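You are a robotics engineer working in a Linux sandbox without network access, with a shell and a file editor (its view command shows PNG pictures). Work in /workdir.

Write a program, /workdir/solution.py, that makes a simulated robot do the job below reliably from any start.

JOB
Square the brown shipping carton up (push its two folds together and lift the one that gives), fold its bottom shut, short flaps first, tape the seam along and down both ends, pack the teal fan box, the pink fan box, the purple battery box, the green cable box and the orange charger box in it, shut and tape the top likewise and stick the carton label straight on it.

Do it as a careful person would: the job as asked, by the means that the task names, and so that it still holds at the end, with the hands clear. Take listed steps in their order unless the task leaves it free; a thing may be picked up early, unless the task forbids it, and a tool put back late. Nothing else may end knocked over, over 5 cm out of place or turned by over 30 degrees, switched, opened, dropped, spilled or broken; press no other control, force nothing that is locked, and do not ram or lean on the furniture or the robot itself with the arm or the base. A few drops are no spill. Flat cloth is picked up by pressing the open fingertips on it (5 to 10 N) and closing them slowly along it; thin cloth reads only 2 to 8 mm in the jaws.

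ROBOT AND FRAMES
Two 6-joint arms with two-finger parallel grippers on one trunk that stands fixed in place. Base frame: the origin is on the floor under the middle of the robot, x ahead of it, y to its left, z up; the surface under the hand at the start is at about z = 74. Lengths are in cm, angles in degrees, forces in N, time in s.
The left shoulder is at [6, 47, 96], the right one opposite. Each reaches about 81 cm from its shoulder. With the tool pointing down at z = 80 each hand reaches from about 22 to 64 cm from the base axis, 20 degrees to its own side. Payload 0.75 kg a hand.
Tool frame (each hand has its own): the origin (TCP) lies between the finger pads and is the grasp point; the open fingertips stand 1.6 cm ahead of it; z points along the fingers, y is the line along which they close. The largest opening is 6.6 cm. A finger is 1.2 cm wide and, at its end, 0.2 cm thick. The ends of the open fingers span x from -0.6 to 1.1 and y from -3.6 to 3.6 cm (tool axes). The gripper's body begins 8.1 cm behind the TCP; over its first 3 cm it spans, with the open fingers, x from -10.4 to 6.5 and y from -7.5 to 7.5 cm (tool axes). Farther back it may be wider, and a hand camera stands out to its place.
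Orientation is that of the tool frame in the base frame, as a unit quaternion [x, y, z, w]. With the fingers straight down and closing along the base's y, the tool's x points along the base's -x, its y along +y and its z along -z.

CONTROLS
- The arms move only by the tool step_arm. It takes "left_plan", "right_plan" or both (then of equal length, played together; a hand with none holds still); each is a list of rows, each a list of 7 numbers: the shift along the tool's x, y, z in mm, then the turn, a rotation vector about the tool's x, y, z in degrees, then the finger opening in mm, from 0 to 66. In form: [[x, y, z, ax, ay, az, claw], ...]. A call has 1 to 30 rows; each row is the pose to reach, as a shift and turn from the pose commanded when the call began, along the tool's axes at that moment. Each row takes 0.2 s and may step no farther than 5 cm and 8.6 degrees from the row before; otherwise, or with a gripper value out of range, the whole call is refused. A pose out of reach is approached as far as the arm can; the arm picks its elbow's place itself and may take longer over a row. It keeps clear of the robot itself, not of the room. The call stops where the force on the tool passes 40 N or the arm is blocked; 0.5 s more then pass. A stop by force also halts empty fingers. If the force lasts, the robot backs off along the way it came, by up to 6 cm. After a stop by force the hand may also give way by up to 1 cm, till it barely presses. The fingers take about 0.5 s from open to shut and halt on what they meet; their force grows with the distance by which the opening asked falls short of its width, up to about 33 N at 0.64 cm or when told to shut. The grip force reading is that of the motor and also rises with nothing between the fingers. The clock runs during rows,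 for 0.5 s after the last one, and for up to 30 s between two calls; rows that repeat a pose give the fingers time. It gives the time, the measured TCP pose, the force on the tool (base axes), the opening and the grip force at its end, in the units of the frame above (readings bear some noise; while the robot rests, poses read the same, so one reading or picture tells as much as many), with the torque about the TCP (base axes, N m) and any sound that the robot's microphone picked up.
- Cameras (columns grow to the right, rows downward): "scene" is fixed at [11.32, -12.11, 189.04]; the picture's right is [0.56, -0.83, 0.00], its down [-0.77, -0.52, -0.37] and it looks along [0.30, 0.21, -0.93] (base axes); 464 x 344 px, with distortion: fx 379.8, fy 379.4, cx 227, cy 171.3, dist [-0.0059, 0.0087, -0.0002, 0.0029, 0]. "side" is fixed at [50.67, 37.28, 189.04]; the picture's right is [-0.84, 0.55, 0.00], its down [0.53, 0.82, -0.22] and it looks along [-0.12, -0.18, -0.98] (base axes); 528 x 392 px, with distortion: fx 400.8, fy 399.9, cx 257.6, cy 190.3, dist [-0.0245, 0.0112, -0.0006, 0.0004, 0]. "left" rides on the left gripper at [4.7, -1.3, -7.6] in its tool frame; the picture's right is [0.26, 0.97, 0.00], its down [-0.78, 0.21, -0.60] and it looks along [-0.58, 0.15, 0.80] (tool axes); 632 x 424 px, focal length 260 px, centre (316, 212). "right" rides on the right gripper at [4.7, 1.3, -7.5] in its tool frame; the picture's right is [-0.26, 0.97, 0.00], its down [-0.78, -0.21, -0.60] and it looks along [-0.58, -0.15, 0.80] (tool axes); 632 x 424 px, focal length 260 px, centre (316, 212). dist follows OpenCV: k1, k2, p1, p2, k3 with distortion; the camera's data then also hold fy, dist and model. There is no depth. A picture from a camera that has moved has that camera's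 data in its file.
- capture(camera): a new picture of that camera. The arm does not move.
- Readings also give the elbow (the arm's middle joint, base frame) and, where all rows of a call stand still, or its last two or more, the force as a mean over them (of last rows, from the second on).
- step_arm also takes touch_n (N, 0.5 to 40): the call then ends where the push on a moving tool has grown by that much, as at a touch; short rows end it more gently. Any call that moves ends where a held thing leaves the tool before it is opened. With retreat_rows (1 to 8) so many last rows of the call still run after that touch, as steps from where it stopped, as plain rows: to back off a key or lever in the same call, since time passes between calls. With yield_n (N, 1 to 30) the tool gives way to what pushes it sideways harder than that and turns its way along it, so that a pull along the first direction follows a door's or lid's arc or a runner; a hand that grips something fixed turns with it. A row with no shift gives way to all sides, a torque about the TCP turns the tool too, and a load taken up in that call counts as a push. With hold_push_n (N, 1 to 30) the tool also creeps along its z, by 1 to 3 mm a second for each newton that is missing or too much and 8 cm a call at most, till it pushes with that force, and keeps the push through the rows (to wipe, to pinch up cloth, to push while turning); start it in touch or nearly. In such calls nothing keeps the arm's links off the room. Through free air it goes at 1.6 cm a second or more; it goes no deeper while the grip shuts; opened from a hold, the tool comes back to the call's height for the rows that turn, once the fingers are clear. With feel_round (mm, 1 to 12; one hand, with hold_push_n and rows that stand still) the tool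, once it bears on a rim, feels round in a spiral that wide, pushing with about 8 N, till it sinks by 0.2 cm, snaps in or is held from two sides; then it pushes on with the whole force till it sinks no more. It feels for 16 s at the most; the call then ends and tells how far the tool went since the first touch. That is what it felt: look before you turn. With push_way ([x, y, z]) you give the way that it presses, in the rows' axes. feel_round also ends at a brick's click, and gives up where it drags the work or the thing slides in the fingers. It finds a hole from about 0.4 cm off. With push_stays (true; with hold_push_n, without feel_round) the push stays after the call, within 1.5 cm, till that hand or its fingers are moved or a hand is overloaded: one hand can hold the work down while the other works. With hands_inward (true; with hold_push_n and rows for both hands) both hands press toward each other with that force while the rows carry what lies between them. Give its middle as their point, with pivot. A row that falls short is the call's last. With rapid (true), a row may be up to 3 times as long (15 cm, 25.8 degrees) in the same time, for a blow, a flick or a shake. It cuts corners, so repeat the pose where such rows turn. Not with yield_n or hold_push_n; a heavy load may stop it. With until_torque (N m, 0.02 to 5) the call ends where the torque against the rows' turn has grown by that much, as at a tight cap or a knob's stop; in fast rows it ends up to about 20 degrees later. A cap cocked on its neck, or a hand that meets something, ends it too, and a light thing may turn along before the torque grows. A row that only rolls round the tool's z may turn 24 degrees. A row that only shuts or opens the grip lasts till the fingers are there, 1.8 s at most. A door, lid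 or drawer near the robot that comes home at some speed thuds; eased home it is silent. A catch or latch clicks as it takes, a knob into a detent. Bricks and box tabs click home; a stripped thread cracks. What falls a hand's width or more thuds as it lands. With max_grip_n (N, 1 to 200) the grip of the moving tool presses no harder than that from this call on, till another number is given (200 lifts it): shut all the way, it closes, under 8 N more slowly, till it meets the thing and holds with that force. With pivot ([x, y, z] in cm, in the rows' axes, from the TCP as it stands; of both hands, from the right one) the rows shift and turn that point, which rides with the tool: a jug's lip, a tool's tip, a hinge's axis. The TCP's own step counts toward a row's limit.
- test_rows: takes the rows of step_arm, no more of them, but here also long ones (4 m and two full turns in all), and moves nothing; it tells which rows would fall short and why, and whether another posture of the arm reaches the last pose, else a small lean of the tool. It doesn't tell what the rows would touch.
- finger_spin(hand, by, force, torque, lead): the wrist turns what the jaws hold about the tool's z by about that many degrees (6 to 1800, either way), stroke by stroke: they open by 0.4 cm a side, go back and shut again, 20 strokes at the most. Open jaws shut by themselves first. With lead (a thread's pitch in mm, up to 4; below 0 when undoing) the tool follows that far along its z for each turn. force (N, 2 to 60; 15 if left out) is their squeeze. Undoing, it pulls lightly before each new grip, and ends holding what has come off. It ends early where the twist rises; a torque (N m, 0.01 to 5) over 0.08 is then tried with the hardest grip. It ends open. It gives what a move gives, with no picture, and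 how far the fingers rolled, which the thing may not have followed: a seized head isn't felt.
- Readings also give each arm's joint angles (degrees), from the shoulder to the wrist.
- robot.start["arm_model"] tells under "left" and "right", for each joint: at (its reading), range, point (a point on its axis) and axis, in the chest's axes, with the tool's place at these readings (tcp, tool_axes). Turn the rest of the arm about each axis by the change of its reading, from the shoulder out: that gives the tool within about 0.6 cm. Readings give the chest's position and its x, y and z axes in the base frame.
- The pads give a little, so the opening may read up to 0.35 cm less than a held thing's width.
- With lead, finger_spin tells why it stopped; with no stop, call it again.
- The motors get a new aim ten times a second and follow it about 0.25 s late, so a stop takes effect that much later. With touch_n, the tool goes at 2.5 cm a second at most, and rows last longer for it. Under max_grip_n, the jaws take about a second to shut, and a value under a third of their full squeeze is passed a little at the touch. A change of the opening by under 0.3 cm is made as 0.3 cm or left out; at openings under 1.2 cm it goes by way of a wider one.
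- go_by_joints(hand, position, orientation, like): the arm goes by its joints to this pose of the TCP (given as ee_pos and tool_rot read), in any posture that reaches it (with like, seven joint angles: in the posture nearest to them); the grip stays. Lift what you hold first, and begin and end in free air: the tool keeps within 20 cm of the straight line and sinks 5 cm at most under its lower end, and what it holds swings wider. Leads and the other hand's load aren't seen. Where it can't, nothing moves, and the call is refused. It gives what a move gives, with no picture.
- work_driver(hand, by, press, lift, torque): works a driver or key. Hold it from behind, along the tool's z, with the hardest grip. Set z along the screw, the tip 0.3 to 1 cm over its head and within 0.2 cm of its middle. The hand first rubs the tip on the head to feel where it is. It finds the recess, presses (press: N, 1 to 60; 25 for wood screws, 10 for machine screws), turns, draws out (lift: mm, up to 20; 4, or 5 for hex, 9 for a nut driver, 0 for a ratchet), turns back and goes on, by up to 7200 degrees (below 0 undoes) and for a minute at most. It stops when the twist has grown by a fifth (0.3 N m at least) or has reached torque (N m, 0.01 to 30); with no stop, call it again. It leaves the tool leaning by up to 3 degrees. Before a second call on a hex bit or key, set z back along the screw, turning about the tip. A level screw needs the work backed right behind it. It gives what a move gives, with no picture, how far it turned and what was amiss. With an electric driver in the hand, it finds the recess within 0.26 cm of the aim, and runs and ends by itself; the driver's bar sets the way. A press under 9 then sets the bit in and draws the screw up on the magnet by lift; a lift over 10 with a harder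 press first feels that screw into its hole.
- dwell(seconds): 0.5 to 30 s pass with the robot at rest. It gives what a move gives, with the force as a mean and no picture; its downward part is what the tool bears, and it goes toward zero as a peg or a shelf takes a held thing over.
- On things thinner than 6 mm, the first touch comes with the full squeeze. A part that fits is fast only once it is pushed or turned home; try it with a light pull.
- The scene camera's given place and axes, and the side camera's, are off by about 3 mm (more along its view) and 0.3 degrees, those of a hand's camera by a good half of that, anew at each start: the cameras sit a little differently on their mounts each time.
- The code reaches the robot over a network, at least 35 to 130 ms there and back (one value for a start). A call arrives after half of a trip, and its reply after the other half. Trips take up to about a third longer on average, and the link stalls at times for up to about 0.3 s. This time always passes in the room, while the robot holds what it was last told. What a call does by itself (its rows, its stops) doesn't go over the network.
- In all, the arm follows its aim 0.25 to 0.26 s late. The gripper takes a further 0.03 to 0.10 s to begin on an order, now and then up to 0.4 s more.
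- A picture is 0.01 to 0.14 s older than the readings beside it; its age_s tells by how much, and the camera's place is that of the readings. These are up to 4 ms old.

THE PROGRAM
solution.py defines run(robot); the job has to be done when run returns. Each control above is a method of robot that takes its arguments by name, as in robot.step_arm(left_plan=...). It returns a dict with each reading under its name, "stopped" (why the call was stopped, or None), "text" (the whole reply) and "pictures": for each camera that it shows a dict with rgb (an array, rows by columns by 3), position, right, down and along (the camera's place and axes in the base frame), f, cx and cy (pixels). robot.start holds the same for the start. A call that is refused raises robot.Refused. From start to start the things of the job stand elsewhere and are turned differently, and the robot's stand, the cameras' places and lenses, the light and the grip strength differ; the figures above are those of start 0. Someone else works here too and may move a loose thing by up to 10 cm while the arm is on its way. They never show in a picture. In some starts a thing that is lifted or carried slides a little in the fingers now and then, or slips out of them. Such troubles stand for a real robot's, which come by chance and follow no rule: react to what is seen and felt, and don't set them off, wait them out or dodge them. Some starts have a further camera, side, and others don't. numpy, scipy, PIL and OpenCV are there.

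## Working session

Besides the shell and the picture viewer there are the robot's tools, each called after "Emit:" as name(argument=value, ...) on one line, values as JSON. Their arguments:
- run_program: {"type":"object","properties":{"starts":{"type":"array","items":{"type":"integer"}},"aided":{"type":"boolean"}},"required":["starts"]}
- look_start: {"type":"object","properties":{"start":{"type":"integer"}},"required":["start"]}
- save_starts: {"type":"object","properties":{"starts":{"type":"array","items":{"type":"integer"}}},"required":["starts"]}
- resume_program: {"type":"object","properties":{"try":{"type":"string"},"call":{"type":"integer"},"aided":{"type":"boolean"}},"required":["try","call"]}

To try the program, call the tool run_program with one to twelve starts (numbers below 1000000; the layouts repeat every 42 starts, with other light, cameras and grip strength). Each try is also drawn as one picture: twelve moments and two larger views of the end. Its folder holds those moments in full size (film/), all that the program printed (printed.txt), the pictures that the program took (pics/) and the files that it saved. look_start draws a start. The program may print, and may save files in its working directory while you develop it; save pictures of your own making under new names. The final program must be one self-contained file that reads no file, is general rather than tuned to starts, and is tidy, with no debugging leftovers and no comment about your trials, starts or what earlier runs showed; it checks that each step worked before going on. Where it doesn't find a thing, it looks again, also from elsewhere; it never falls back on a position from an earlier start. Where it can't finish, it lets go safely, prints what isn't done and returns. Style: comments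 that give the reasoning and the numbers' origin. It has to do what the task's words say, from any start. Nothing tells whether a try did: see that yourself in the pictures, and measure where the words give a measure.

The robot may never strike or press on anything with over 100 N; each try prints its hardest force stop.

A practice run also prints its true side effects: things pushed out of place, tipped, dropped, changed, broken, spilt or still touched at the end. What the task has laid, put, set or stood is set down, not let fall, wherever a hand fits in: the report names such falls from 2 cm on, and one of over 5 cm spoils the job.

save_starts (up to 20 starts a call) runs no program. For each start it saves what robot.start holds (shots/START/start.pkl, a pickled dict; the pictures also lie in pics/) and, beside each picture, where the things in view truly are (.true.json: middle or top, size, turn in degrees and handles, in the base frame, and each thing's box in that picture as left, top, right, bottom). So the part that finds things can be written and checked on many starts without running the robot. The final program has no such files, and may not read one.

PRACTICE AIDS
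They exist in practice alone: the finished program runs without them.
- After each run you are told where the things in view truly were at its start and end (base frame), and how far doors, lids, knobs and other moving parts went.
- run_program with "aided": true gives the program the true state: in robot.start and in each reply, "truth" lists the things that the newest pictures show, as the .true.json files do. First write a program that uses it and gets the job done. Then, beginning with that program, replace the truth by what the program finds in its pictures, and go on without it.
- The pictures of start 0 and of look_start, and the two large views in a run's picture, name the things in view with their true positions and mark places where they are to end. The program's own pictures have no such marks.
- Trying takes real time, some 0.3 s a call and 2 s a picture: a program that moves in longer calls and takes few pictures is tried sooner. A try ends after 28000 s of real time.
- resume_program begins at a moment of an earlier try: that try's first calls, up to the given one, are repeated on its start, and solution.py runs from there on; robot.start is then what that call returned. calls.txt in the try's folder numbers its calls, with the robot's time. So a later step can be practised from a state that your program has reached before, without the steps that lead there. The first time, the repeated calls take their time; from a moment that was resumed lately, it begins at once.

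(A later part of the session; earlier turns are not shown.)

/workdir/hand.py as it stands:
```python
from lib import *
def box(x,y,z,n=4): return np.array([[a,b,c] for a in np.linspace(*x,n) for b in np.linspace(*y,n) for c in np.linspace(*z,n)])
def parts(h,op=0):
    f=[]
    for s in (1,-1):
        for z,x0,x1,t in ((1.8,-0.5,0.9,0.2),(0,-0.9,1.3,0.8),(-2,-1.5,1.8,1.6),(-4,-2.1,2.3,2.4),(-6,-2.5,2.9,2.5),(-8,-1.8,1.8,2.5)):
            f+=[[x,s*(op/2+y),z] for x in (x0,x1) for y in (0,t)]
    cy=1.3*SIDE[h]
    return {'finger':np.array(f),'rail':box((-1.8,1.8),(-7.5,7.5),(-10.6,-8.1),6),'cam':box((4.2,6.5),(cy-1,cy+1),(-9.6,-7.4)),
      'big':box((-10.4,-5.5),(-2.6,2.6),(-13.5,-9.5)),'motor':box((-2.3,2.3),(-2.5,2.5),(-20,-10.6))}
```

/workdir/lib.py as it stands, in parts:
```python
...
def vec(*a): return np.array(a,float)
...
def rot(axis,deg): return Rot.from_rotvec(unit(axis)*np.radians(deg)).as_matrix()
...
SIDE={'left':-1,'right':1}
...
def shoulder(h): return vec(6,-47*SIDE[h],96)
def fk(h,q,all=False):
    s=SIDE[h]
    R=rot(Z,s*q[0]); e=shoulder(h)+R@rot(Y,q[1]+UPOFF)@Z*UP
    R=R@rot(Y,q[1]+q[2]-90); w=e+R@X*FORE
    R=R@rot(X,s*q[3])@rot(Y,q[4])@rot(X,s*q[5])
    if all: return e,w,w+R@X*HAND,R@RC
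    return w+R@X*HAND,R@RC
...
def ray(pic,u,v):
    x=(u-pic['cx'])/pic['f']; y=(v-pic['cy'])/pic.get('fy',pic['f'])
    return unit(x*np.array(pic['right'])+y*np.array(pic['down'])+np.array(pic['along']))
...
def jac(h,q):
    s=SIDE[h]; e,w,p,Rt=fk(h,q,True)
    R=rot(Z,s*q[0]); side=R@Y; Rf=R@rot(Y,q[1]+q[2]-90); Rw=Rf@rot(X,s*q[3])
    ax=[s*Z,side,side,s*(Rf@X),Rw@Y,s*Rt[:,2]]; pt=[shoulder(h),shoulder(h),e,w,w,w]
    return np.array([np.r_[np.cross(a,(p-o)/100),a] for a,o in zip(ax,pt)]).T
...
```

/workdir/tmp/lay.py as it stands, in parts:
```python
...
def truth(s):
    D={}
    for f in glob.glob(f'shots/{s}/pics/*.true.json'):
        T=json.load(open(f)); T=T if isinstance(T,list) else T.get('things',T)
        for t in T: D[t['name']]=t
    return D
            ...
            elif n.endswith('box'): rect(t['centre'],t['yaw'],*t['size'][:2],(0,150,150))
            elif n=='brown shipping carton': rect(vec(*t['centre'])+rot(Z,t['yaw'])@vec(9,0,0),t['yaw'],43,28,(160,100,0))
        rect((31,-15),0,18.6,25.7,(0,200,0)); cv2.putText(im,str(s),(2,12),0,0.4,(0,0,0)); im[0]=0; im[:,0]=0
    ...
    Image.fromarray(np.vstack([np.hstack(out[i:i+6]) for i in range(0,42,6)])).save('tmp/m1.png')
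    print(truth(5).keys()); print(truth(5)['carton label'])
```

View /workdir/tmp/m1.png

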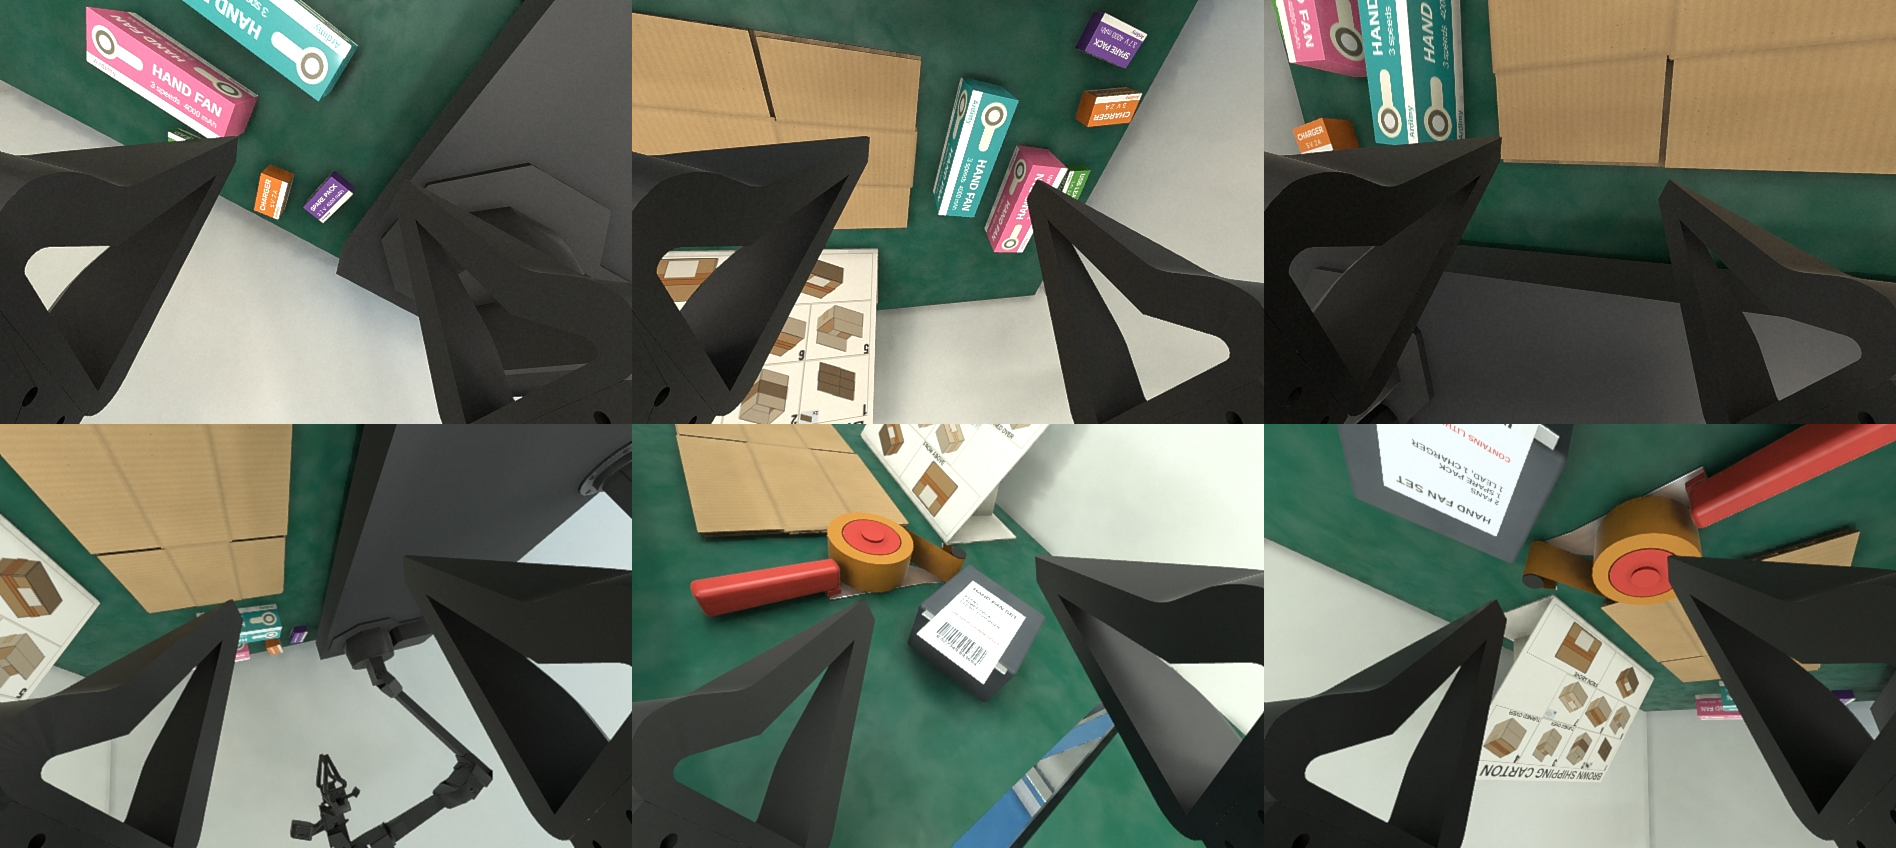

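```bash
cd /workdir && cat > tmp/ba.py <<'E'
import sys; sys.path.insert(0,'/workdir'); sys.path.insert(0,'/workdir/tmp')
from lib import *
import cv2
from scipy.optimize import least_squares
from scipy.sparse import lil_matrix
def tracks(s):
    L=[l for l in pickle.load(open(f'runs/061_start{s}/cal.pkl','rb')) if 'h' in l]
    mask={}
    for h in SIDE:
        g=np.array([l['pic']['rgb'].max(2) for l in L if l['h']==h]); m=(np.percentile(g,80,axis=0)<115).astype(np.uint8)
        mask[h]=255*(1-cv2.dilate(m,np.ones((9,9),np.uint8)))
    sift=cv2.SIFT_create(contrastThreshold=0.02,enable_precise_upscale=True); F=[]
    for l in L:
        k,d=sift.detectAndCompute(cv2.cvtColor(l['pic']['rgb'],cv2.COLOR_RGB2GRAY),mask[l['h']])
        d=np.sqrt(d/d.sum(1,keepdims=True))
        F.append((np.array([p.pt for p in k])+0.5,d))
    par={}
    def find(a):
        while par.setdefault(a,a)!=a: a=par[a]
        return a
    bf=cv2.BFMatcher()
    for i in range(len(L)):
        for j in range(i):
            m=[a for a,b_ in bf.knnMatch(F[i][1],F[j][1],k=2) if a.distance<0.75*b_.distance]
            if len(m)<12: continue
            a=F[i][0][[x.queryIdx for x in m]]; c=F[j][0][[x.trainIdx for x in m]]
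            pi,pj=L[i]['pic'],L[j]['pic']
            ri=np.array([ray(pi,*u) for u in a]); rj=np.array([ray(pj,*u) for u in c])
            Pi=pi['position']+ri*((77-pi['position'][2])/ri[:,2])[:,None]
            n=np.cross(ri,rj); gap=np.abs(n@(np.array(pi['position'])-pj['position']))/np.linalg.norm(n,axis=1)
            ok=gap<5
            if ok.sum()<12: continue
            K=np.array([[pi['f'],0,316],[0,pi['f'],212],[0,0,1]])
            E,inl=cv2.findEssentialMat(a[ok],c[ok],K,cv2.RANSAC,0.999,0.8)
            if inl is None or inl.sum()<12: continue
            for x,g in zip(np.array(m)[ok],inl.ravel()):
                if g: par[find((i,x.queryIdx))]=find((j,x.trainIdx))
    T={}
    for a in list(par): T.setdefault(find(a),[]).append(a)
    T=[t for t in T.values() if len(t)>=3 and len({a[0] for a in t})==len(t)]
    obs=np.array([(k,i,*F[i][0][f]) for k,t in enumerate(T) for i,f in t])
    for l in L: l['pic']={k:v for k,v in l['pic'].items() if k!='rgb'}
    return L,obs
if __name__=='__main__':
    for s in (0,13,5):
        L,obs=tracks(s); print(s,len(obs),np.bincount(obs[:,1].astype(int)))
        pickle.dump((L,obs),open(f'tmp/tr{s}.pkl','wb'))
E
time python3 tmp/ba.py
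```

```text
0 3041 [ 50  91  25  67  49  50 109  63  32  84  29  61  41  43  71  64  38  68  59  15  65  10  99  71  55  96 128  67  61  54  49  13  61  64  35   0 123 112  55  23  71  46  71  76   2 192   3  28  93
  34  65  10]
13 3595 [140  57  91  97  32  66  92  10  50  85  62  69  76  52  67  66  79  63  21  62 106  60  45 118  32  53 128  34  56  46   6 115  79  89  65  63  92  73 181  70 133  70  67  21  52   0 130 128  88
   6  51   1]
5 3645 [ 25 102  70  37  66  79  61  66  90  96 114  67  64  95  68 125  33  50  92  79  55 156  53  91  31 108  64 150 119  36  22   0   7  85  30 164  92  75  50  31   2 150  40 104  74  63   0 105  97
  45  12  55]
real	0m26.903s
user	0m32.291s
sys	0m1.682s
```

```bash
cd /workdir && cat > tmp/ba2.py <<'E'
import sys; sys.path.insert(0,'/workdir'); sys.path.insert(0,'/workdir/tmp')
from lib import *
from scipy.optimize import least_squares
def grav(h,q):
    """torque shapes (N m) for unit masses at elbow, wrist, hand"""
    s=SIDE[h]; e,w,p,Rt=fk(h,q,True); J=jac(h,q); ax=J[3:].T; pt=[shoulder(h),shoulder(h),e,w,w,w]
    hand=w+Rt@vec(-1.0,0,9)
    M=[((shoulder(h)+e)/2,0.8,2),((e+w)/2,0.8,4),(hand,0.9,6)]
    return np.array([sum(np.cross((c-pt[j])/100,-Z*m*9.81)@ax[j] for c,m,n in M if j<n) for j in range(6)])
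def cams(L,x,terms):
    P=[];Rs=[]
    for l in L:
        h=l['h']; y=x.reshape(2,-1,6)[0 if h=='left' else 1]; q=l['q']; 
        dq=sum(y[2+i]*f(l) for i,f in enumerate(terms))
        p0,R0=fk(h,q); p1,R1=fk(h,q+dq); D=R1@R0.T
        c=l['pic']; C=D@np.column_stack([c['right'],c['down'],c['along']])
        P.append(p1+D@(c['position']-p0)+R1@y[0]); Rs.append(C@Rot.from_rotvec(np.radians(y[1])).as_matrix())
    return np.array(P),np.array(Rs)
def solve(L,obs,terms,sig,x=None):
    k=obs[:,0].astype(int); i=obs[:,1].astype(int); f=np.array([l['pic']['f'] for l in L])[i]
    uv=(obs[:,2:]-[316,212])/f[:,None]; loc=np.c_[uv,np.ones(len(uv))]; loc/=np.linalg.norm(loc,axis=1)[:,None]
    S=np.tile(np.concatenate([[0.2]*6 if 0 else [0.2,0.2,0.2,1e-3,1e-3,1e-3],[0.2,0.2,0.2,1e-3,1e-3,1e-3]]+[np.ones(6)*s for s in sig]),2)
    w=np.ones(len(k))
    def err(x):
        y=x.reshape(2,-1,6).copy(); 
        P,R=cams3(y); d=np.einsum('nij,nj->ni',R[i],loc); A=(np.eye(3)-d[:,:,None]*d[:,None,:])*w[:,None,None]
        M=np.zeros((k.max()+1,3,3)); v=np.zeros((k.max()+1,3)); np.add.at(M,k,A); np.add.at(v,k,np.einsum('nij,nj->ni',A,P[i]))
        X3=np.linalg.solve(M+1e-9*np.eye(3),v[...,None])[...,0]
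        c=np.einsum('nji,nj->ni',R[i],X3[k]-P[i]); return (c[:,:2]/np.maximum(c[:,2:],3)-uv)*f[:,None],X3,c[:,2]
    def cams3(y):
        P=[];Rs=[]
        for l in L:
            h=l['h']; z=y[0 if h=='left' else 1]; q=l['q']
            dq=sum(z[2+j]*l['t'][j] for j in range(len(terms)))
            p0,R0=l['fk']; p1,R1=fk(h,q+dq); D=R1@R0.T
            c=l['pic']; C=D@np.column_stack([c['right'],c['down'],c['along']])
            P.append(p1+D@(c['position']-p0)+R1@z[0,:3]); Rs.append(C@Rot.from_rotvec(np.radians(z[1,:3])).as_matrix())
        return np.array(P),np.array(Rs)
    for l in L: l['t']=[t(l) for t in terms]; l['fk']=fk(l['h'],l['q'])
    x=np.zeros(len(S))
    for it,sc in enumerate((15,8,4,2,1.5,1,1,1)):
        e,X3,dep=err(x); rw=1/np.sqrt(1+(e**2).sum(1)/sc**2); w=rw**2/np.clip(dep,10,100)**2*900
        r=lambda x:np.r_[(err(x)[0]*rw[:,None]).ravel(),x/S*0.5]
        r0=r(x); J=np.array([(r(x+1e-3*np.eye(len(x))[j])-r0)/1e-3 for j in range(len(x))]).T
        x=x-np.linalg.solve(J.T@J,J.T@r0)
    e,X3,dep=err(x); n=np.linalg.norm(e,axis=1)
    return x.reshape(2,-1,6),np.sqrt(np.diag(np.linalg.inv(J.T@J))).reshape(2,-1,6)*0.5,np.percentile(n,[50,80]),X3,[np.median(n[i==j]) if (i==j).any() else 0 for j in range(len(L))]
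one=lambda l:np.ones(6)
G=lambda l:grav(l['h'],l['q'])
SG=lambda l:np.tanh(grav(l['h'],l['q'])/0.05)
DIR=lambda l:np.sign(l['qc']-l['q'])
if __name__=='__main__':
    for s in (0,13,5):
        L,obs=pickle.load(open(f'tmp/tr{s}.pkl','rb'))
        for name,terms,sig in (('off',[one],[3]),('off+G',[one,G],[3,2]),('off+G+sg',[one,G,SG],[3,2,1]),('all',[one,G,SG,DIR],[3,2,1,1])):
            x,sd,pc,X3,per=solve(L,obs,terms,sig); print(s,name,pc)
            if name in('all',): print(x[0,2:].round(2),'\n',x[1,2:].round(2)); print(np.array(per).round(1))
E
time python3 tmp/ba2.py
```

```text
0 off [ 4.57 33.87]
0 off+G [12.59 29.63]
0 off+G+sg [ 6.89 19.2 ]
0 all [10.48 30.79]
[[ -2.23 -22.27   1.39   5.96  -2.24  -3.53]
 [  0.     3.57   0.68 -28.83 -44.78  -0.78]
 [  0.    -2.47   0.15  -0.62   6.41  -7.74]
 [ -1.57  -3.    -1.73   0.32  -0.54   0.77]] 
 [[ 0.82 -9.84  4.87  2.67  2.3  -2.72]
 [ 0.    0.18 -0.67 -4.96 -4.71  1.04]
 [ 0.   -1.09  0.54 -0.18  0.69  0.13]
 [-0.24  0.05  0.73 -0.43  0.06 -0.02]]
[13.9 20.  31.6 17.7 11.7 56.5 32.9 14.5 48.3 13.3 45.  25.9 14.2 21.6  9.7 15.3 28.9 23.5 14.9 47.7  7.5 98.3  9.3 25.5 31.2 21.7  7.1 11.5  7.4  4.1  5.1 36.5  3.6  4.7 15.4  0.   7.   3.1  1.5
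 21.5  5.4  3.4  5.1  8.9 31.9  5.8  3.7  3.8  4.7  8.1 19.8 11.1]
13 off [0.47 1.25]
13 off+G [1.   2.21]
13 off+G+sg [1.06 2.38]
13 all [0.82 2.57]
[[ 0.04  1.98 -0.23  1.89 -1.16  2.22]
 [ 0.   -0.09 -0.46 -1.58 -2.79 -1.2 ]
 [ 0.    0.22 -0.03 -0.27  0.23  0.43]
 [ 0.06 -0.08 -0.03  0.04  0.03  0.07]] 
 [[-1.54 -0.49  0.49  2.34  1.7   1.24]
 [ 0.    0.   -0.15 -0.48 -0.12  0.71]
 [ 0.   -0.05  0.05 -0.01 -0.04 -0.06]
 [-0.03 -0.02 -0.02 -0.05 -0.01 -0.02]]
[1.1 1.5 1.5 1.5 1.5 2.6 0.8 3.  1.6 2.3 1.4 0.8 3.  1.4 0.8 2.4 2.8 1.1 0.9 5.1 1.  2.8 0.9 0.6 1.4 1.1 0.4 0.9 0.7 0.6 5.6 0.4 0.8 0.8 0.5 0.6 0.5 0.7 0.5 1.1 0.5 0.7 0.5 0.6 0.6 0.  0.5 0.5 0.9
 1.7 0.6 4. ]
5 off [11.29 37.56]
5 off+G [2.  6.1]
5 off+G+sg [2.39 5.89]
5 all [1.72 4.48]
[[-1.22  3.58 -0.92  0.93  1.32  1.01]
 [ 0.   -0.16 -0.24  0.57  0.11  6.21]
 [ 0.    0.4  -0.1  -0.33  0.07 -0.85]
 [-0.08 -0.08 -0.07 -0.11 -0.05 -0.08]] 
 [[-1.51  0.85 -0.29  2.65  1.53 18.54]
 [ 0.    0.04 -0.12  0.42  0.2  15.5 ]
 [ 0.    0.09 -0.03  0.08 -0.08 -0.93]
 [ 0.01 -0.17 -0.17  0.07  0.1   0.16]]
[  3.1   1.3   1.6   1.    1.7   2.2   2.3   3.9   1.7   1.1   1.5   1.9   1.3   1.3   1.9   1.5   2.6   2.6   2.    2.6   1.9   1.2   2.3   1.6   4.2   1.6   2.3   4.2   1.2   2.    5.8   0.    9.4
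   1.3   3.8   0.7   1.5   2.2   2.9   2.7 302.5   0.9   4.7   0.9   2.2   2.9   0.    1.6   2.1   3.1   6.8   1.6]
real	0m24.063s
user	0m29.069s
sys	0m0.076s
```

```bash
cd /workdir && python3 - <<'E'
s=open('tmp/ba2.py').read()
a=s.index("    x=np.zeros(len(S))"); b=s.index("one=lambda")
s=s[:a]+'''    x=np.zeros(len(S)) if x is None else np.concatenate([x,np.zeros((2,len(S)//12-x.shape[1],6))],1).ravel()
    fresh=not x.any()
    def proj(x,X3):
        P,R=cams3(x.reshape(2,-1,6)); c=np.einsum('nji,nj->ni',R[i],X3[k]-P[i]); z=np.maximum(c[:,2:],3)
        Jp=(R[i].transpose(0,2,1)[:,:2]-(c[:,:2]/z)[:,:,None]*R[i][:,None,:,2])/z[:,:,None]*f[:,None,None]
        return (c[:,:2]/z-uv)*f[:,None],Jp
    for it,sc in enumerate((25,15,10,6,4,3,2,2,1.5,1,1,1,1,1) if fresh else (2,1.5,1,1,1,1)):
        w=np.ones(len(k))
        for _ in range(5): e,X3,dep=err(x); w=1/(1+(e**2).sum(1)/sc**2)**2+1e-6
        e,Jp=proj(x,X3); good=(X3[k,2]>70)&(X3[k,2]<108)&(dep>8)&(dep<90)
        W=good/(1+(e**2).sum(1)/sc**2)**2/(sc*0.5)**2
        cnt=np.bincount(k,W*(sc*0.5)**2); W=W*(cnt[k]>1.5)
        Jc=np.stack([(proj(x+1e-3*np.eye(len(x))[j],X3)[0]-e)/1e-3 for j in range(len(x))],2)
        n=k.max()+1; V=np.zeros((n,3,3)); B=np.zeros((n,3,len(x))); g=np.zeros((n,3))
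        np.add.at(V,k,np.einsum('n,nai,naj->nij',W,Jp,Jp)); np.add.at(B,k,np.einsum('n,nai,naj->nij',W,Jp,Jc)); np.add.at(g,k,np.einsum('n,nai,na->ni',W,Jp,e))
        Vi=np.linalg.inv(V+1e-6*np.eye(3)); J2=(Jc*np.sqrt(W)[:,None,None]).reshape(-1,len(x))
        H=J2.T@J2-np.einsum('nia,nib->ab',B,Vi@B)+np.diag(1/S**2)
        G_=np.einsum('n,nai,na->i',W,Jc,e)-np.einsum('nia,ni->a',B,(Vi@g[...,None])[...,0])+x/S**2
        x=x-np.linalg.solve(H,G_)
    n=np.linalg.norm(e,axis=1)
    return x.reshape(2,-1,6),np.sqrt(np.diag(np.linalg.inv(H))).reshape(2,-1,6),np.percentile(n,[50,80]),X3,[np.median(n[i==j]) if (i==j).any() else 0 for j in range(len(L))]
'''+s[b:s.index("if __name__")]+'''if __name__=='__main__':
    for s in (0,13,5):
        L,obs=pickle.load(open(f'tmp/tr{s}.pkl','rb')); x=None
        for name,terms,sig in (('off',[one],[3]),('off+G',[one,G],[3,1]),('off+G+sg',[one,G,SG],[3,1,0.5]),('all',[one,G,SG,DIR],[3,1,0.5,0.3])):
            x,sd,pc,X3,per=solve(L,obs,terms,sig,x); print(s,name,pc)
            if name in('off','off+G+sg'):
                for j in range(2,x.shape[1]): print('   ',x[0,j].round(2),x[1,j].round(2),sd[0,j].round(2))
                print('    mount',x[:,:2,:3].ravel())
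'''
open('tmp/ba2.py','w').write(s)
E
time python3 tmp/ba2.py
```

```text
0 off [0.43 1.92]
    [-0.09  0.51 -0.15  1.13 -0.72 -3.23] [-1.24  0.23  0.33  2.48  0.8  -0.97] [0.02 0.03 0.03 0.01 0.02 0.2 ]
    mount [ 0.1  -0.21  0.05  0.15  0.05  0.07  0.08 -0.07  0.03 -0.04 -0.19 -0.13]
0 off+G [0.41 1.89]
0 off+G+sg [0.4  1.87]
    [ 0.01  0.09 -0.11  1.08 -0.69 -3.23] [-1.21  0.1   0.62  2.48  0.79 -0.94] [0.02 0.5  0.5  0.01 0.03 0.2 ]
    [ 0.    0.02  0.04  0.24  0.01 -0.14] [ 0.    0.01 -0.06 -0.07 -0.19 -0.16] [1.   0.   0.03 0.05 0.07 0.95]
    [ 0.    0.   -0.   -0.01  0.02  0.04] [ 0.    0.    0.02 -0.02  0.06  0.02] [0.5  0.49 0.49 0.01 0.01 0.06]
    mount [ 0.07 -0.2   0.1   0.18  0.02  0.05  0.09 -0.07 -0.03 -0.05 -0.17 -0.13]
0 all [0.4  1.84]
13 off [0.36 1.59]
    [-0.19  0.09  0.09  1.99 -2.2   2.15] [-1.49  0.12 -0.18  2.22  1.55  1.3 ] [0.02 0.03 0.02 0.01 0.01 0.2 ]
    mount [ 0.    0.14  0.05  0.12 -0.08 -0.1   0.29  0.08 -0.01  0.15  0.05  0.04]
13 off+G [0.35 1.5 ]
13 off+G+sg [0.35 1.52]
    [-0.14  0.04  0.16  1.98 -2.15  2.15] [-1.46 -0.24  0.3   2.23  1.55  1.29] [0.02 0.5  0.49 0.01 0.02 0.2 ]
    [ 0.   -0.01 -0.03  0.   -0.05 -0.31] [ 0.    0.02 -0.07 -0.03 -0.03  0.14] [1.   0.   0.01 0.04 0.05 0.94]
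    [ 0.    0.    0.   -0.01 -0.01 -0.02] [ 0.   -0.01  0.01 -0.02 -0.01 -0.05] [0.5  0.49 0.49 0.01 0.01 0.06]
    mount [ 0.02  0.14  0.02  0.1  -0.08 -0.1   0.28  0.09 -0.08  0.15  0.04  0.05]
13 all [0.34 1.48]
5 off [0.42 2.38]
    [-0.18  0.2  -0.38  0.77  1.75  0.31] [-1.19 -0.21  0.35  2.94  1.86  2.47] [0.02 0.02 0.02 0.01 0.01 0.2 ]
    mount [ 0.09  0.05  0.23 -0.07  0.03 -0.01 -0.31 -0.06  0.12 -0.11 -0.09 -0.04]
5 off+G [0.41 2.47]
5 off+G+sg [0.4  2.41]
    [-0.09  0.11 -0.28  0.76  1.74  0.31] [-1.21 -0.54  0.74  2.97  1.86  2.5 ] [0.02 0.5  0.5  0.01 0.02 0.2 ]
    [ 0.    0.01 -0.02 -0.03  0.04 -0.14] [ 0.    0.02 -0.05 -0.02  0.1   0.96] [1.   0.   0.02 0.04 0.05 0.94]
    [ 0.    0.   -0.01 -0.01 -0.02  0.01] [ 0.   -0.02  0.02  0.03 -0.02 -0.06] [0.5  0.49 0.49 0.01 0.01 0.06]
    mount [ 0.09  0.05  0.2  -0.06  0.03 -0.   -0.31 -0.06  0.13 -0.11 -0.09 -0.05]
5 all [0.4 2.4]
real	0m22.644s
user	0m28.882s
sys	0m0.048s
```

```bash
cd /workdir && cat > tmp/db.py <<'E'
import sys; sys.path.insert(0,'/workdir'); sys.path.insert(0,'/workdir/tmp')
from lib import *
from ba2 import grav
for s in (0,13,5):
    L,obs=pickle.load(open(f'tmp/tr{s}.pkl','rb'))
    for h in SIDE:
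        M=[l for l in L if l['h']==h]
        e=np.array([l['q']-l['qc'] for l in M])[1:]; d=np.diff([l['qc'] for l in M],axis=0); g=np.array([grav(h,l['q']) for l in M])[1:]
        out=[]
        for j in range(6):
            ok=np.abs(d[:,j])>4; A=np.c_[np.sign(d[ok,j]),g[ok,j],np.ones(ok.sum())]
            c=np.linalg.lstsq(A,e[ok,j],rcond=None)[0]; out.append(f"{c[0]:5.2f} {c[1]:5.2f} {c[2]:5.2f} ({np.std(A@c-e[ok,j]):.2f})")
        print(s,h[0],' | '.join(out))
        print('   fk err',np.abs([fk(h,l['q'])[0]-l['pose'][0] for l in M]).max(0),np.mean([fk(h,l['q'])[0]-l['pose'][0] for l in M],0))
C=[]
for s in range(62):
    d=pickle.load(open(f'shots/{s}/start.pkl','rb'))
    C.append(np.r_[d['chest position'],np.ravel(d['chest axes'])[[1,2,5]],[np.linalg.norm(fk(h,np.delete(d[h+'_joint angles'],2))[0]-d[h+'_ee_pos']) for h in SIDE],d['left_ee_pos'],d['right_ee_pos']])
C=np.array(C); print(C.min(0),C.max(0),sep='\n')
print(d.keys()); print(d['arm_model']['left'])
E
python3 tmp/db.py
```

```text
0 l -0.17  0.00  0.04 (0.16) | -0.58  0.17 -0.30 (0.16) | -0.33  0.11 -0.51 (0.15) | -0.13 -0.10 -0.11 (0.22) | -0.25 -0.23  0.11 (0.14) | -0.21  2.30  0.04 (0.23)
   fk err [0.08 0.1  0.1 ] [ 0.04 -0.02 -0.01]
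0 r  0.10  0.00 -0.32 (0.31) | -0.75  0.07 -0.43 (0.47) | -0.28  0.08  0.24 (0.44) | -0.19 -1.31  0.51 (0.67) | -0.21 -0.64 -0.06 (0.37) | -0.06  8.05 -0.52 (0.87)
   fk err [0.09 0.09 0.12] [ 0.03  0.03 -0.02]
13 l -0.17  0.00 -0.02 (0.25) | -0.54  0.13 -0.21 (0.24) | -0.27  0.18 -0.64 (0.28) | -0.10 -0.24 -0.41 (0.23) | -0.19 -0.04  0.08 (0.18) | -0.30  0.01  0.09 (0.22)
   fk err [0.08 0.08 0.08] [ 0.04 -0.02 -0.03]
13 r  0.03  0.00 -0.22 (0.38) | -0.59  0.08 -0.51 (0.29) | -0.21  0.38 -1.26 (0.40) | -0.20 -0.98  0.17 (0.28) | -0.25 -0.17  0.04 (0.40) | -0.29  3.75 -0.17 (0.43)
   fk err [0.08 0.09 0.1 ] [ 0.03  0.03 -0.03]
5 l -0.15  0.00  0.02 (0.28) | -0.55  0.09 -0.09 (0.21) | -0.25  0.05 -0.33 (0.25) | -0.11 -0.19 -0.15 (0.27) | -0.19 -0.61  0.08 (0.30) | -0.25 -3.26  0.03 (0.29)
   fk err [0.08 0.07 0.08] [ 0.03 -0.03 -0.03]
5 r  0.11  0.00 -0.15 (0.28) | -0.64  0.01 -0.25 (0.49) | -0.44 -0.04  0.62 (0.35) | -0.13 -0.92  0.25 (0.54) | -0.21 -0.18 -0.07 (0.34) | -0.08 -6.57 -0.29 (0.62)
   fk err [0.08 0.08 0.09] [ 0.03  0.03 -0.02]
[ -0.02  -0.02  95.98  -0.     0.     0.     0.01   0.02  26.35  31.3  100.35  28.47 -47.13  97.31]
[  0.03   0.02  96.03   0.     0.     0.     0.09   0.14  43.25  48.55 110.42  39.57   4.47 105.03]
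dict_keys(['stopped', 'text', 'clock', 'left_ee_pos', 'left_tool_rot', 'left_ft_force', 'left_moment', 'left_opening', 'left_grasp_force', 'left_joint angles', 'left_elbow', 'right_ee_pos', 'right_tool_rot', 'right_ft_force', 'right_moment', 'right_opening', 'right_grasp_force', 'right_joint angles', 'right_elbow', 'chest position', 'chest axes', 'pictures', 'arm_model'])
{'at': [16.81, -19.98, 0.0, 109.63, -0.03, 90.93, 16.8], 'range': [[-175.0, 175.0], [-104.0, 70.0], [0.0, 0.0], [2.0, 178.0], [-175.0, 175.0], [-105.0, 126.0], [-175.0, 175.0]], 'point': [[6.0, 47.0, -4.8], [6.0, 47.0, 0.0], [6.0, 47.0, 0.0], [1.54, 48.35, 30.23], [20.69, 42.56, 30.35], [30.26, 39.67, 30.42], [30.16, 39.71, 19.94]], 'axis': [[0.0, 0.0, -1.0], [0.2892, 0.9573, 0.0], [0.0, 0.0, 0.0], [0.2892, 0.9573, 0.0], [-0.9572, 0.2892, -0.0062], [0.2892, 0.9573, 0.0006], [0.0094, -0.0035, 1.0]], 'slides': [False, False, False, False, False, False, False], 'tcp': [30.08, 39.74, 10.44], 'tool_axes': [[-1.0, -0.0006, 0.0086], [-0.0006, 1.0, 0.0035], [-0.0086, 0.0035, -1.0]]}
```

```bash
cd /workdir && sed -n 20,40p tmp/lay.py; python3 - <<'E'
import sys; sys.path.insert(0,'tmp')
from lay import *
out=[];k=2.4
for s in range(42):
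    D=truth(s); im=np.full((int(58*k),int(128*k),3),255,np.uint8)
    P=lambda p:(int((70-p[1])*k),int((72-p[0])*k))
    def rect(c,yaw,a,bb,col,o=(0,0)):
        G=rot(Z,yaw); pts=[P(vec(c[0],c[1],0)+G@vec(o[0]+i*a/2,o[1]+j*bb/2,0)) for i,j in((1,1),(1,-1),(-1,-1),(-1,1))]
        cv2.polylines(im,[np.array(pts)],True,col,1,cv2.LINE_AA)
    for x in (20,40,60): cv2.line(im,P((x,70)),P((x,-58)),(220,220,220))
    for y in (-20,0,20): cv2.line(im,P((14,y)),P((72,y)),(220,220,220))
    for n,t in D.items():
        if 'gun' in n:
            rect(t['centre'],t['yaw'],12.2,2.6,(255,0,0),(-9.3,-1.8)); c=np.array(t['centre'])+rot(Z,t['yaw'])@vec(3.1,.85,0); cv2.circle(im,P(c),int(5.4*k),(255,0,0),1,cv2.LINE_AA); rect(t['centre'],t['yaw'],7,4,(255,0,0),(12,-4.2))
        elif n=='carton label': rect(t['centre'],t['yaw'],7.6,11.4,(0,0,255)); rect(t['centre'],t['yaw'],12,11.8,(90,90,90),(0,2.6))
        elif n.endswith(' box'): rect(t['centre'],t['yaw'],*t['size'][:2],(0,150,0))
        elif n=='brown shipping carton': rect(t['centre'],t['yaw'],43,28.3,(160,100,0),(9,0))
    cv2.putText(im,str(s),(2,12),0,0.45,(0,0,0)); cv2.rectangle(im,(0,0),(im.shape[1]-1,im.shape[0]-1),(0,0,0)); out.append(im)
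Image.fromarray(np.vstack([np.hstack(out[i:i+6]) for i in range(0,42,6)])).save('tmp/m1.png')
E
```

```text
            elif 'label' in n: rect(t['centre'],t['yaw'],*t['size'][:2],(0,0,255))
            elif n.endswith('box'): rect(t['centre'],t['yaw'],*t['size'][:2],(0,150,150))
            elif n=='brown shipping carton': rect(vec(*t['centre'])+rot(Z,t['yaw'])@vec(9,0,0),t['yaw'],43,28,(160,100,0))
        rect((31,-15),0,18.6,25.7,(0,200,0)); cv2.putText(im,str(s),(2,12),0,0.4,(0,0,0)); im[0]=0; im[:,0]=0
        out.append(im)
    Image.fromarray(np.vstack([np.hstack(out[i:i+6]) for i in range(0,42,6)])).save('tmp/m1.png')
    print(truth(5).keys()); print(truth(5)['carton label'])
```

View /workdir/tmp/m1.png

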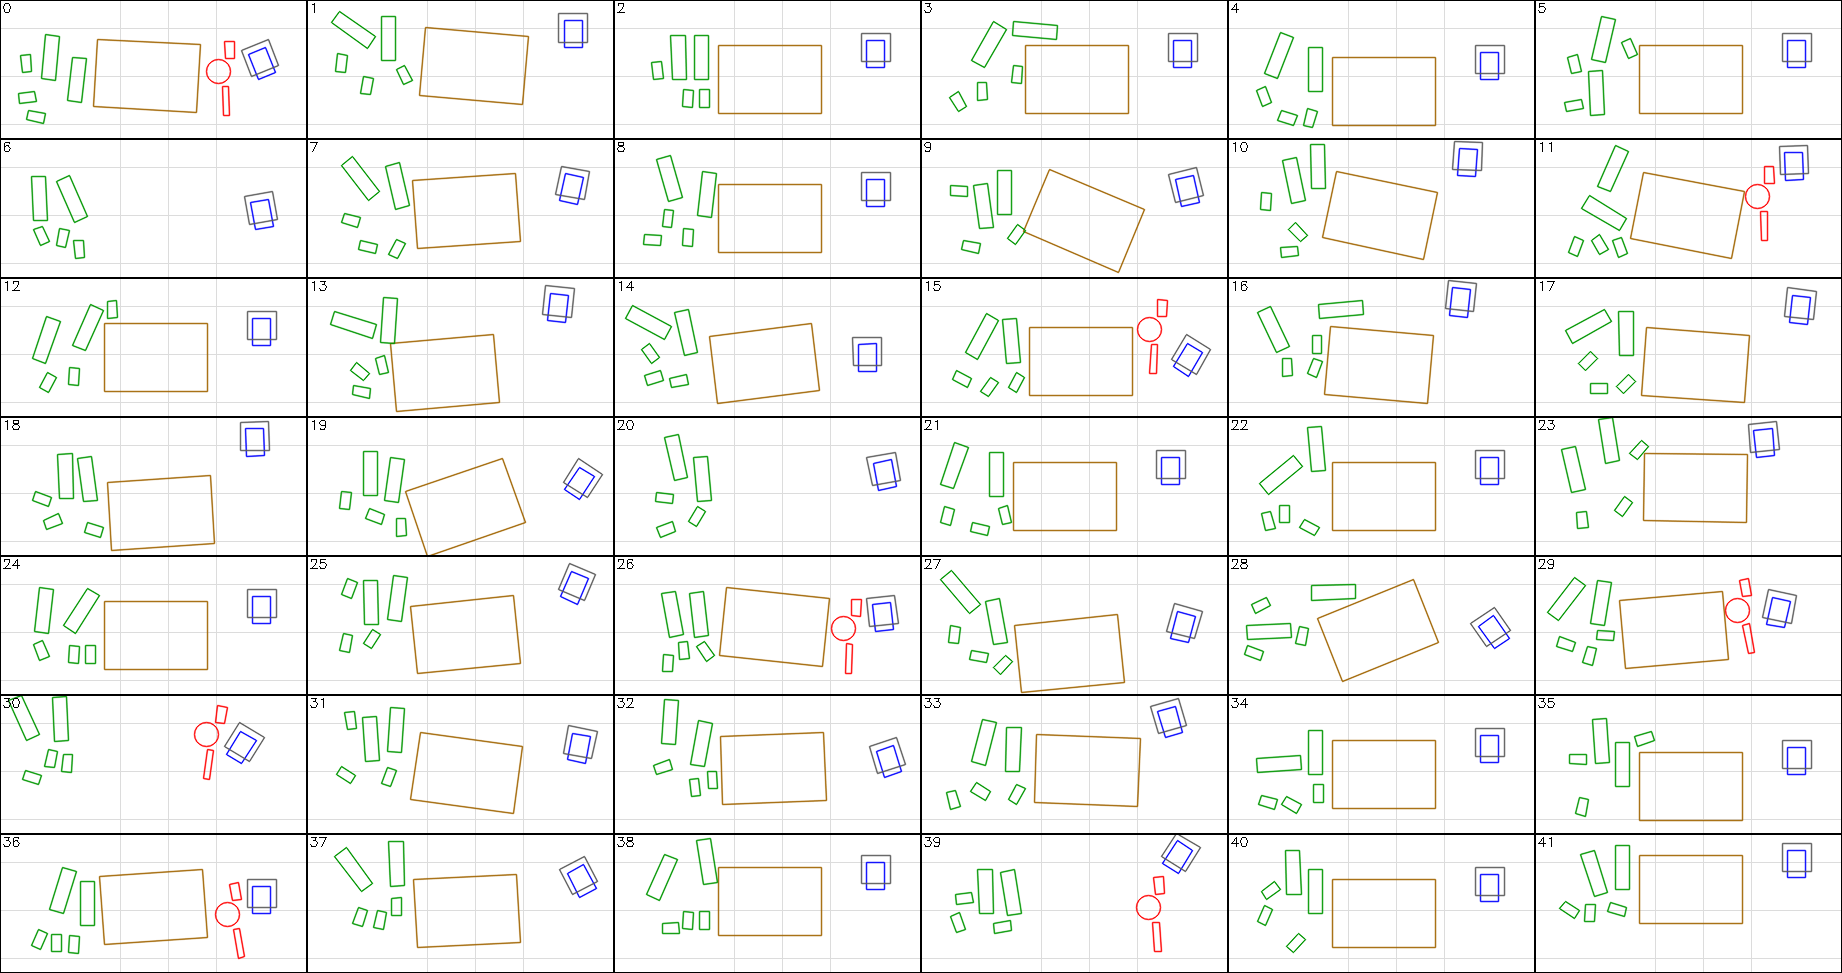

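```bash
cd /workdir && ls runs | tr '\n' ' '; cat runs/018_start13/solution.py; cut -c1-200 runs/018_start13/printed.txt | head -40; cat runs/050_start13/solution.py; cat runs/047_start13/solution.py
```

```text
004_start0 006_start0 007_start0 008_start0 009_start0 010_start0 011_start0 012_start14 013_start13 014_start13 015_start13 016_start13 017_start13 018_start13 019_start13 020_start13 021_start13 022_start13 023_start13 024_start13 025_start13 026_start13 027_start13 028_start13 029_start13 030_start13 031_start13 032_start13 033_start13 034_start13 035_start13 036_start13 037_start13 038_start13 039_start13 040_start13 041_start13 042_start13 043_start13 044_start13 045_start13 046_start13 047_start13 048_start13 049_start13 050_start13 051_start13 052_start13 053_start13 054_start13 055_start13 056_start13 057_start13 058_start13 059_start13 060_start13 061_start0 061_start13 061_start5 import sys
sys.path.insert(0,'/workdir')
from exp import *
def run(robot):
    b=Bot(robot)
    b.quiet=True
    for k in range(6):
        p,R=b.cmd['right']
        b.move(right=(p+vec(0,-2.5,0.0),R),step=0.6,hold=3)
        b.shot('scene'); print(b.pose('right')[0],b.force('right'));b.flaps()
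    b.dwell(10); b.shot('scene','side',name='e'); b.flaps()
[ 33.29 -12.57  91.53] [ 3.   4.  -2.2]
    T C [33.0, 1.5, 74.2] -85/0 bw 91.7 lbf -1.5 lw 88.3 rw 88.3
[ 33.16 -15.1   91.47] [ 3.1  2.  -2.3]
    T C [33.0, 1.5, 74.2] -85/0 bw 99.3 lbf -1.5 lw 80.7 rw 80.7
[ 33.31 -17.65  91.6 ] [ 3.6  3.1 -2. ]
    T C [33.0, 1.5, 74.2] -85/0 bw 99.5 lbf -1.5 lw 80.5 rw 80.5
[ 33.35 -20.1   91.55] [ 3.8  3.5 -1.3]
    T C [33.0, 1.5, 74.2] -85/0 bw 99.5 lbf -1.5 lw 80.5 rw 80.5
[ 33.32 -22.63  91.51] [ 4.7  2.2 -1.9]
    T C [33.0, 1.5, 74.2] -85/0 bw 99.5 lbf -1.5 lw 80.5 rw 80.5
[ 33.39 -25.08  91.57] [ 3.7  1.9 -1.2]
    T C [33.0, 1.5, 74.2] -85/0 bw 99.5 lbf -1.5 lw 80.5 rw 80.5
    T C [33.0, 1.5, 74.2] -85/0 bw 99.5 lbf -1.5 lw 80.5 rw 80.5
import sys
sys.path.insert(0,'/workdir')
from exp import *
def run(robot):
    b=Bot(robot); b.quiet=False
    def peek(n,cams=('scene',)):
        b.shot(*cams,name=n); gun_note(b)
    x=31.3
    G=lambda y,z,phi,fy=0,fz=0:gun_push(b,vec(x,y,z),phi,[0,fy,fz])
    b.move(right=G(-2,93.5,45,0,-8),step=0.8,hold=1); peek('a')
    b.move(right=G(-7,93.5,45,-4,-8),step=1); peek('b')
    b.move(right=G(-13,93.5,40,-4,-8),step=1); peek('c')
    b.move(right=G(-15,93.5,35,-4,-6),step=1); peek('d')
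    b.move(right=G(-17,93.5,30,-4,-3),step=1); peek('e')
    b.move(right=G(-17,91,30,0,-3),step=1); peek('f')
    b.move(right=G(-15,91,30,6,-3),step=1); peek('g')
    b.move(right=G(-15,86,30,6,-3),step=1); peek('h')
    b.move(right=G(-15,86,48,6,-3),step=1.5,turn=4); peek('i')
    b.move(right=G(-15.5,86,65,6,-3),step=1.5,turn=4); peek('j')
    b.move(right=G(-17,85,65,0,-3),step=1.5,turn=4); peek('k')
    b.move(right=G(-23,85,65),step=1.5,turn=4); peek('l',('side','scene','right')); b.flaps()
import sys
sys.path.insert(0,'/workdir')
from exp import *
def run(robot):
    b=Bot(robot); b.quiet=False
    find=lambda:rim(b) if not is_dry(b) else (vec(31,-1.5,93.1),0)
    c,yaw=find(); b.flaps()
    peek=lambda n:(b.shot('side',name=n),b.flaps())
    shut_long3(b,c,yaw,peek,find)
```

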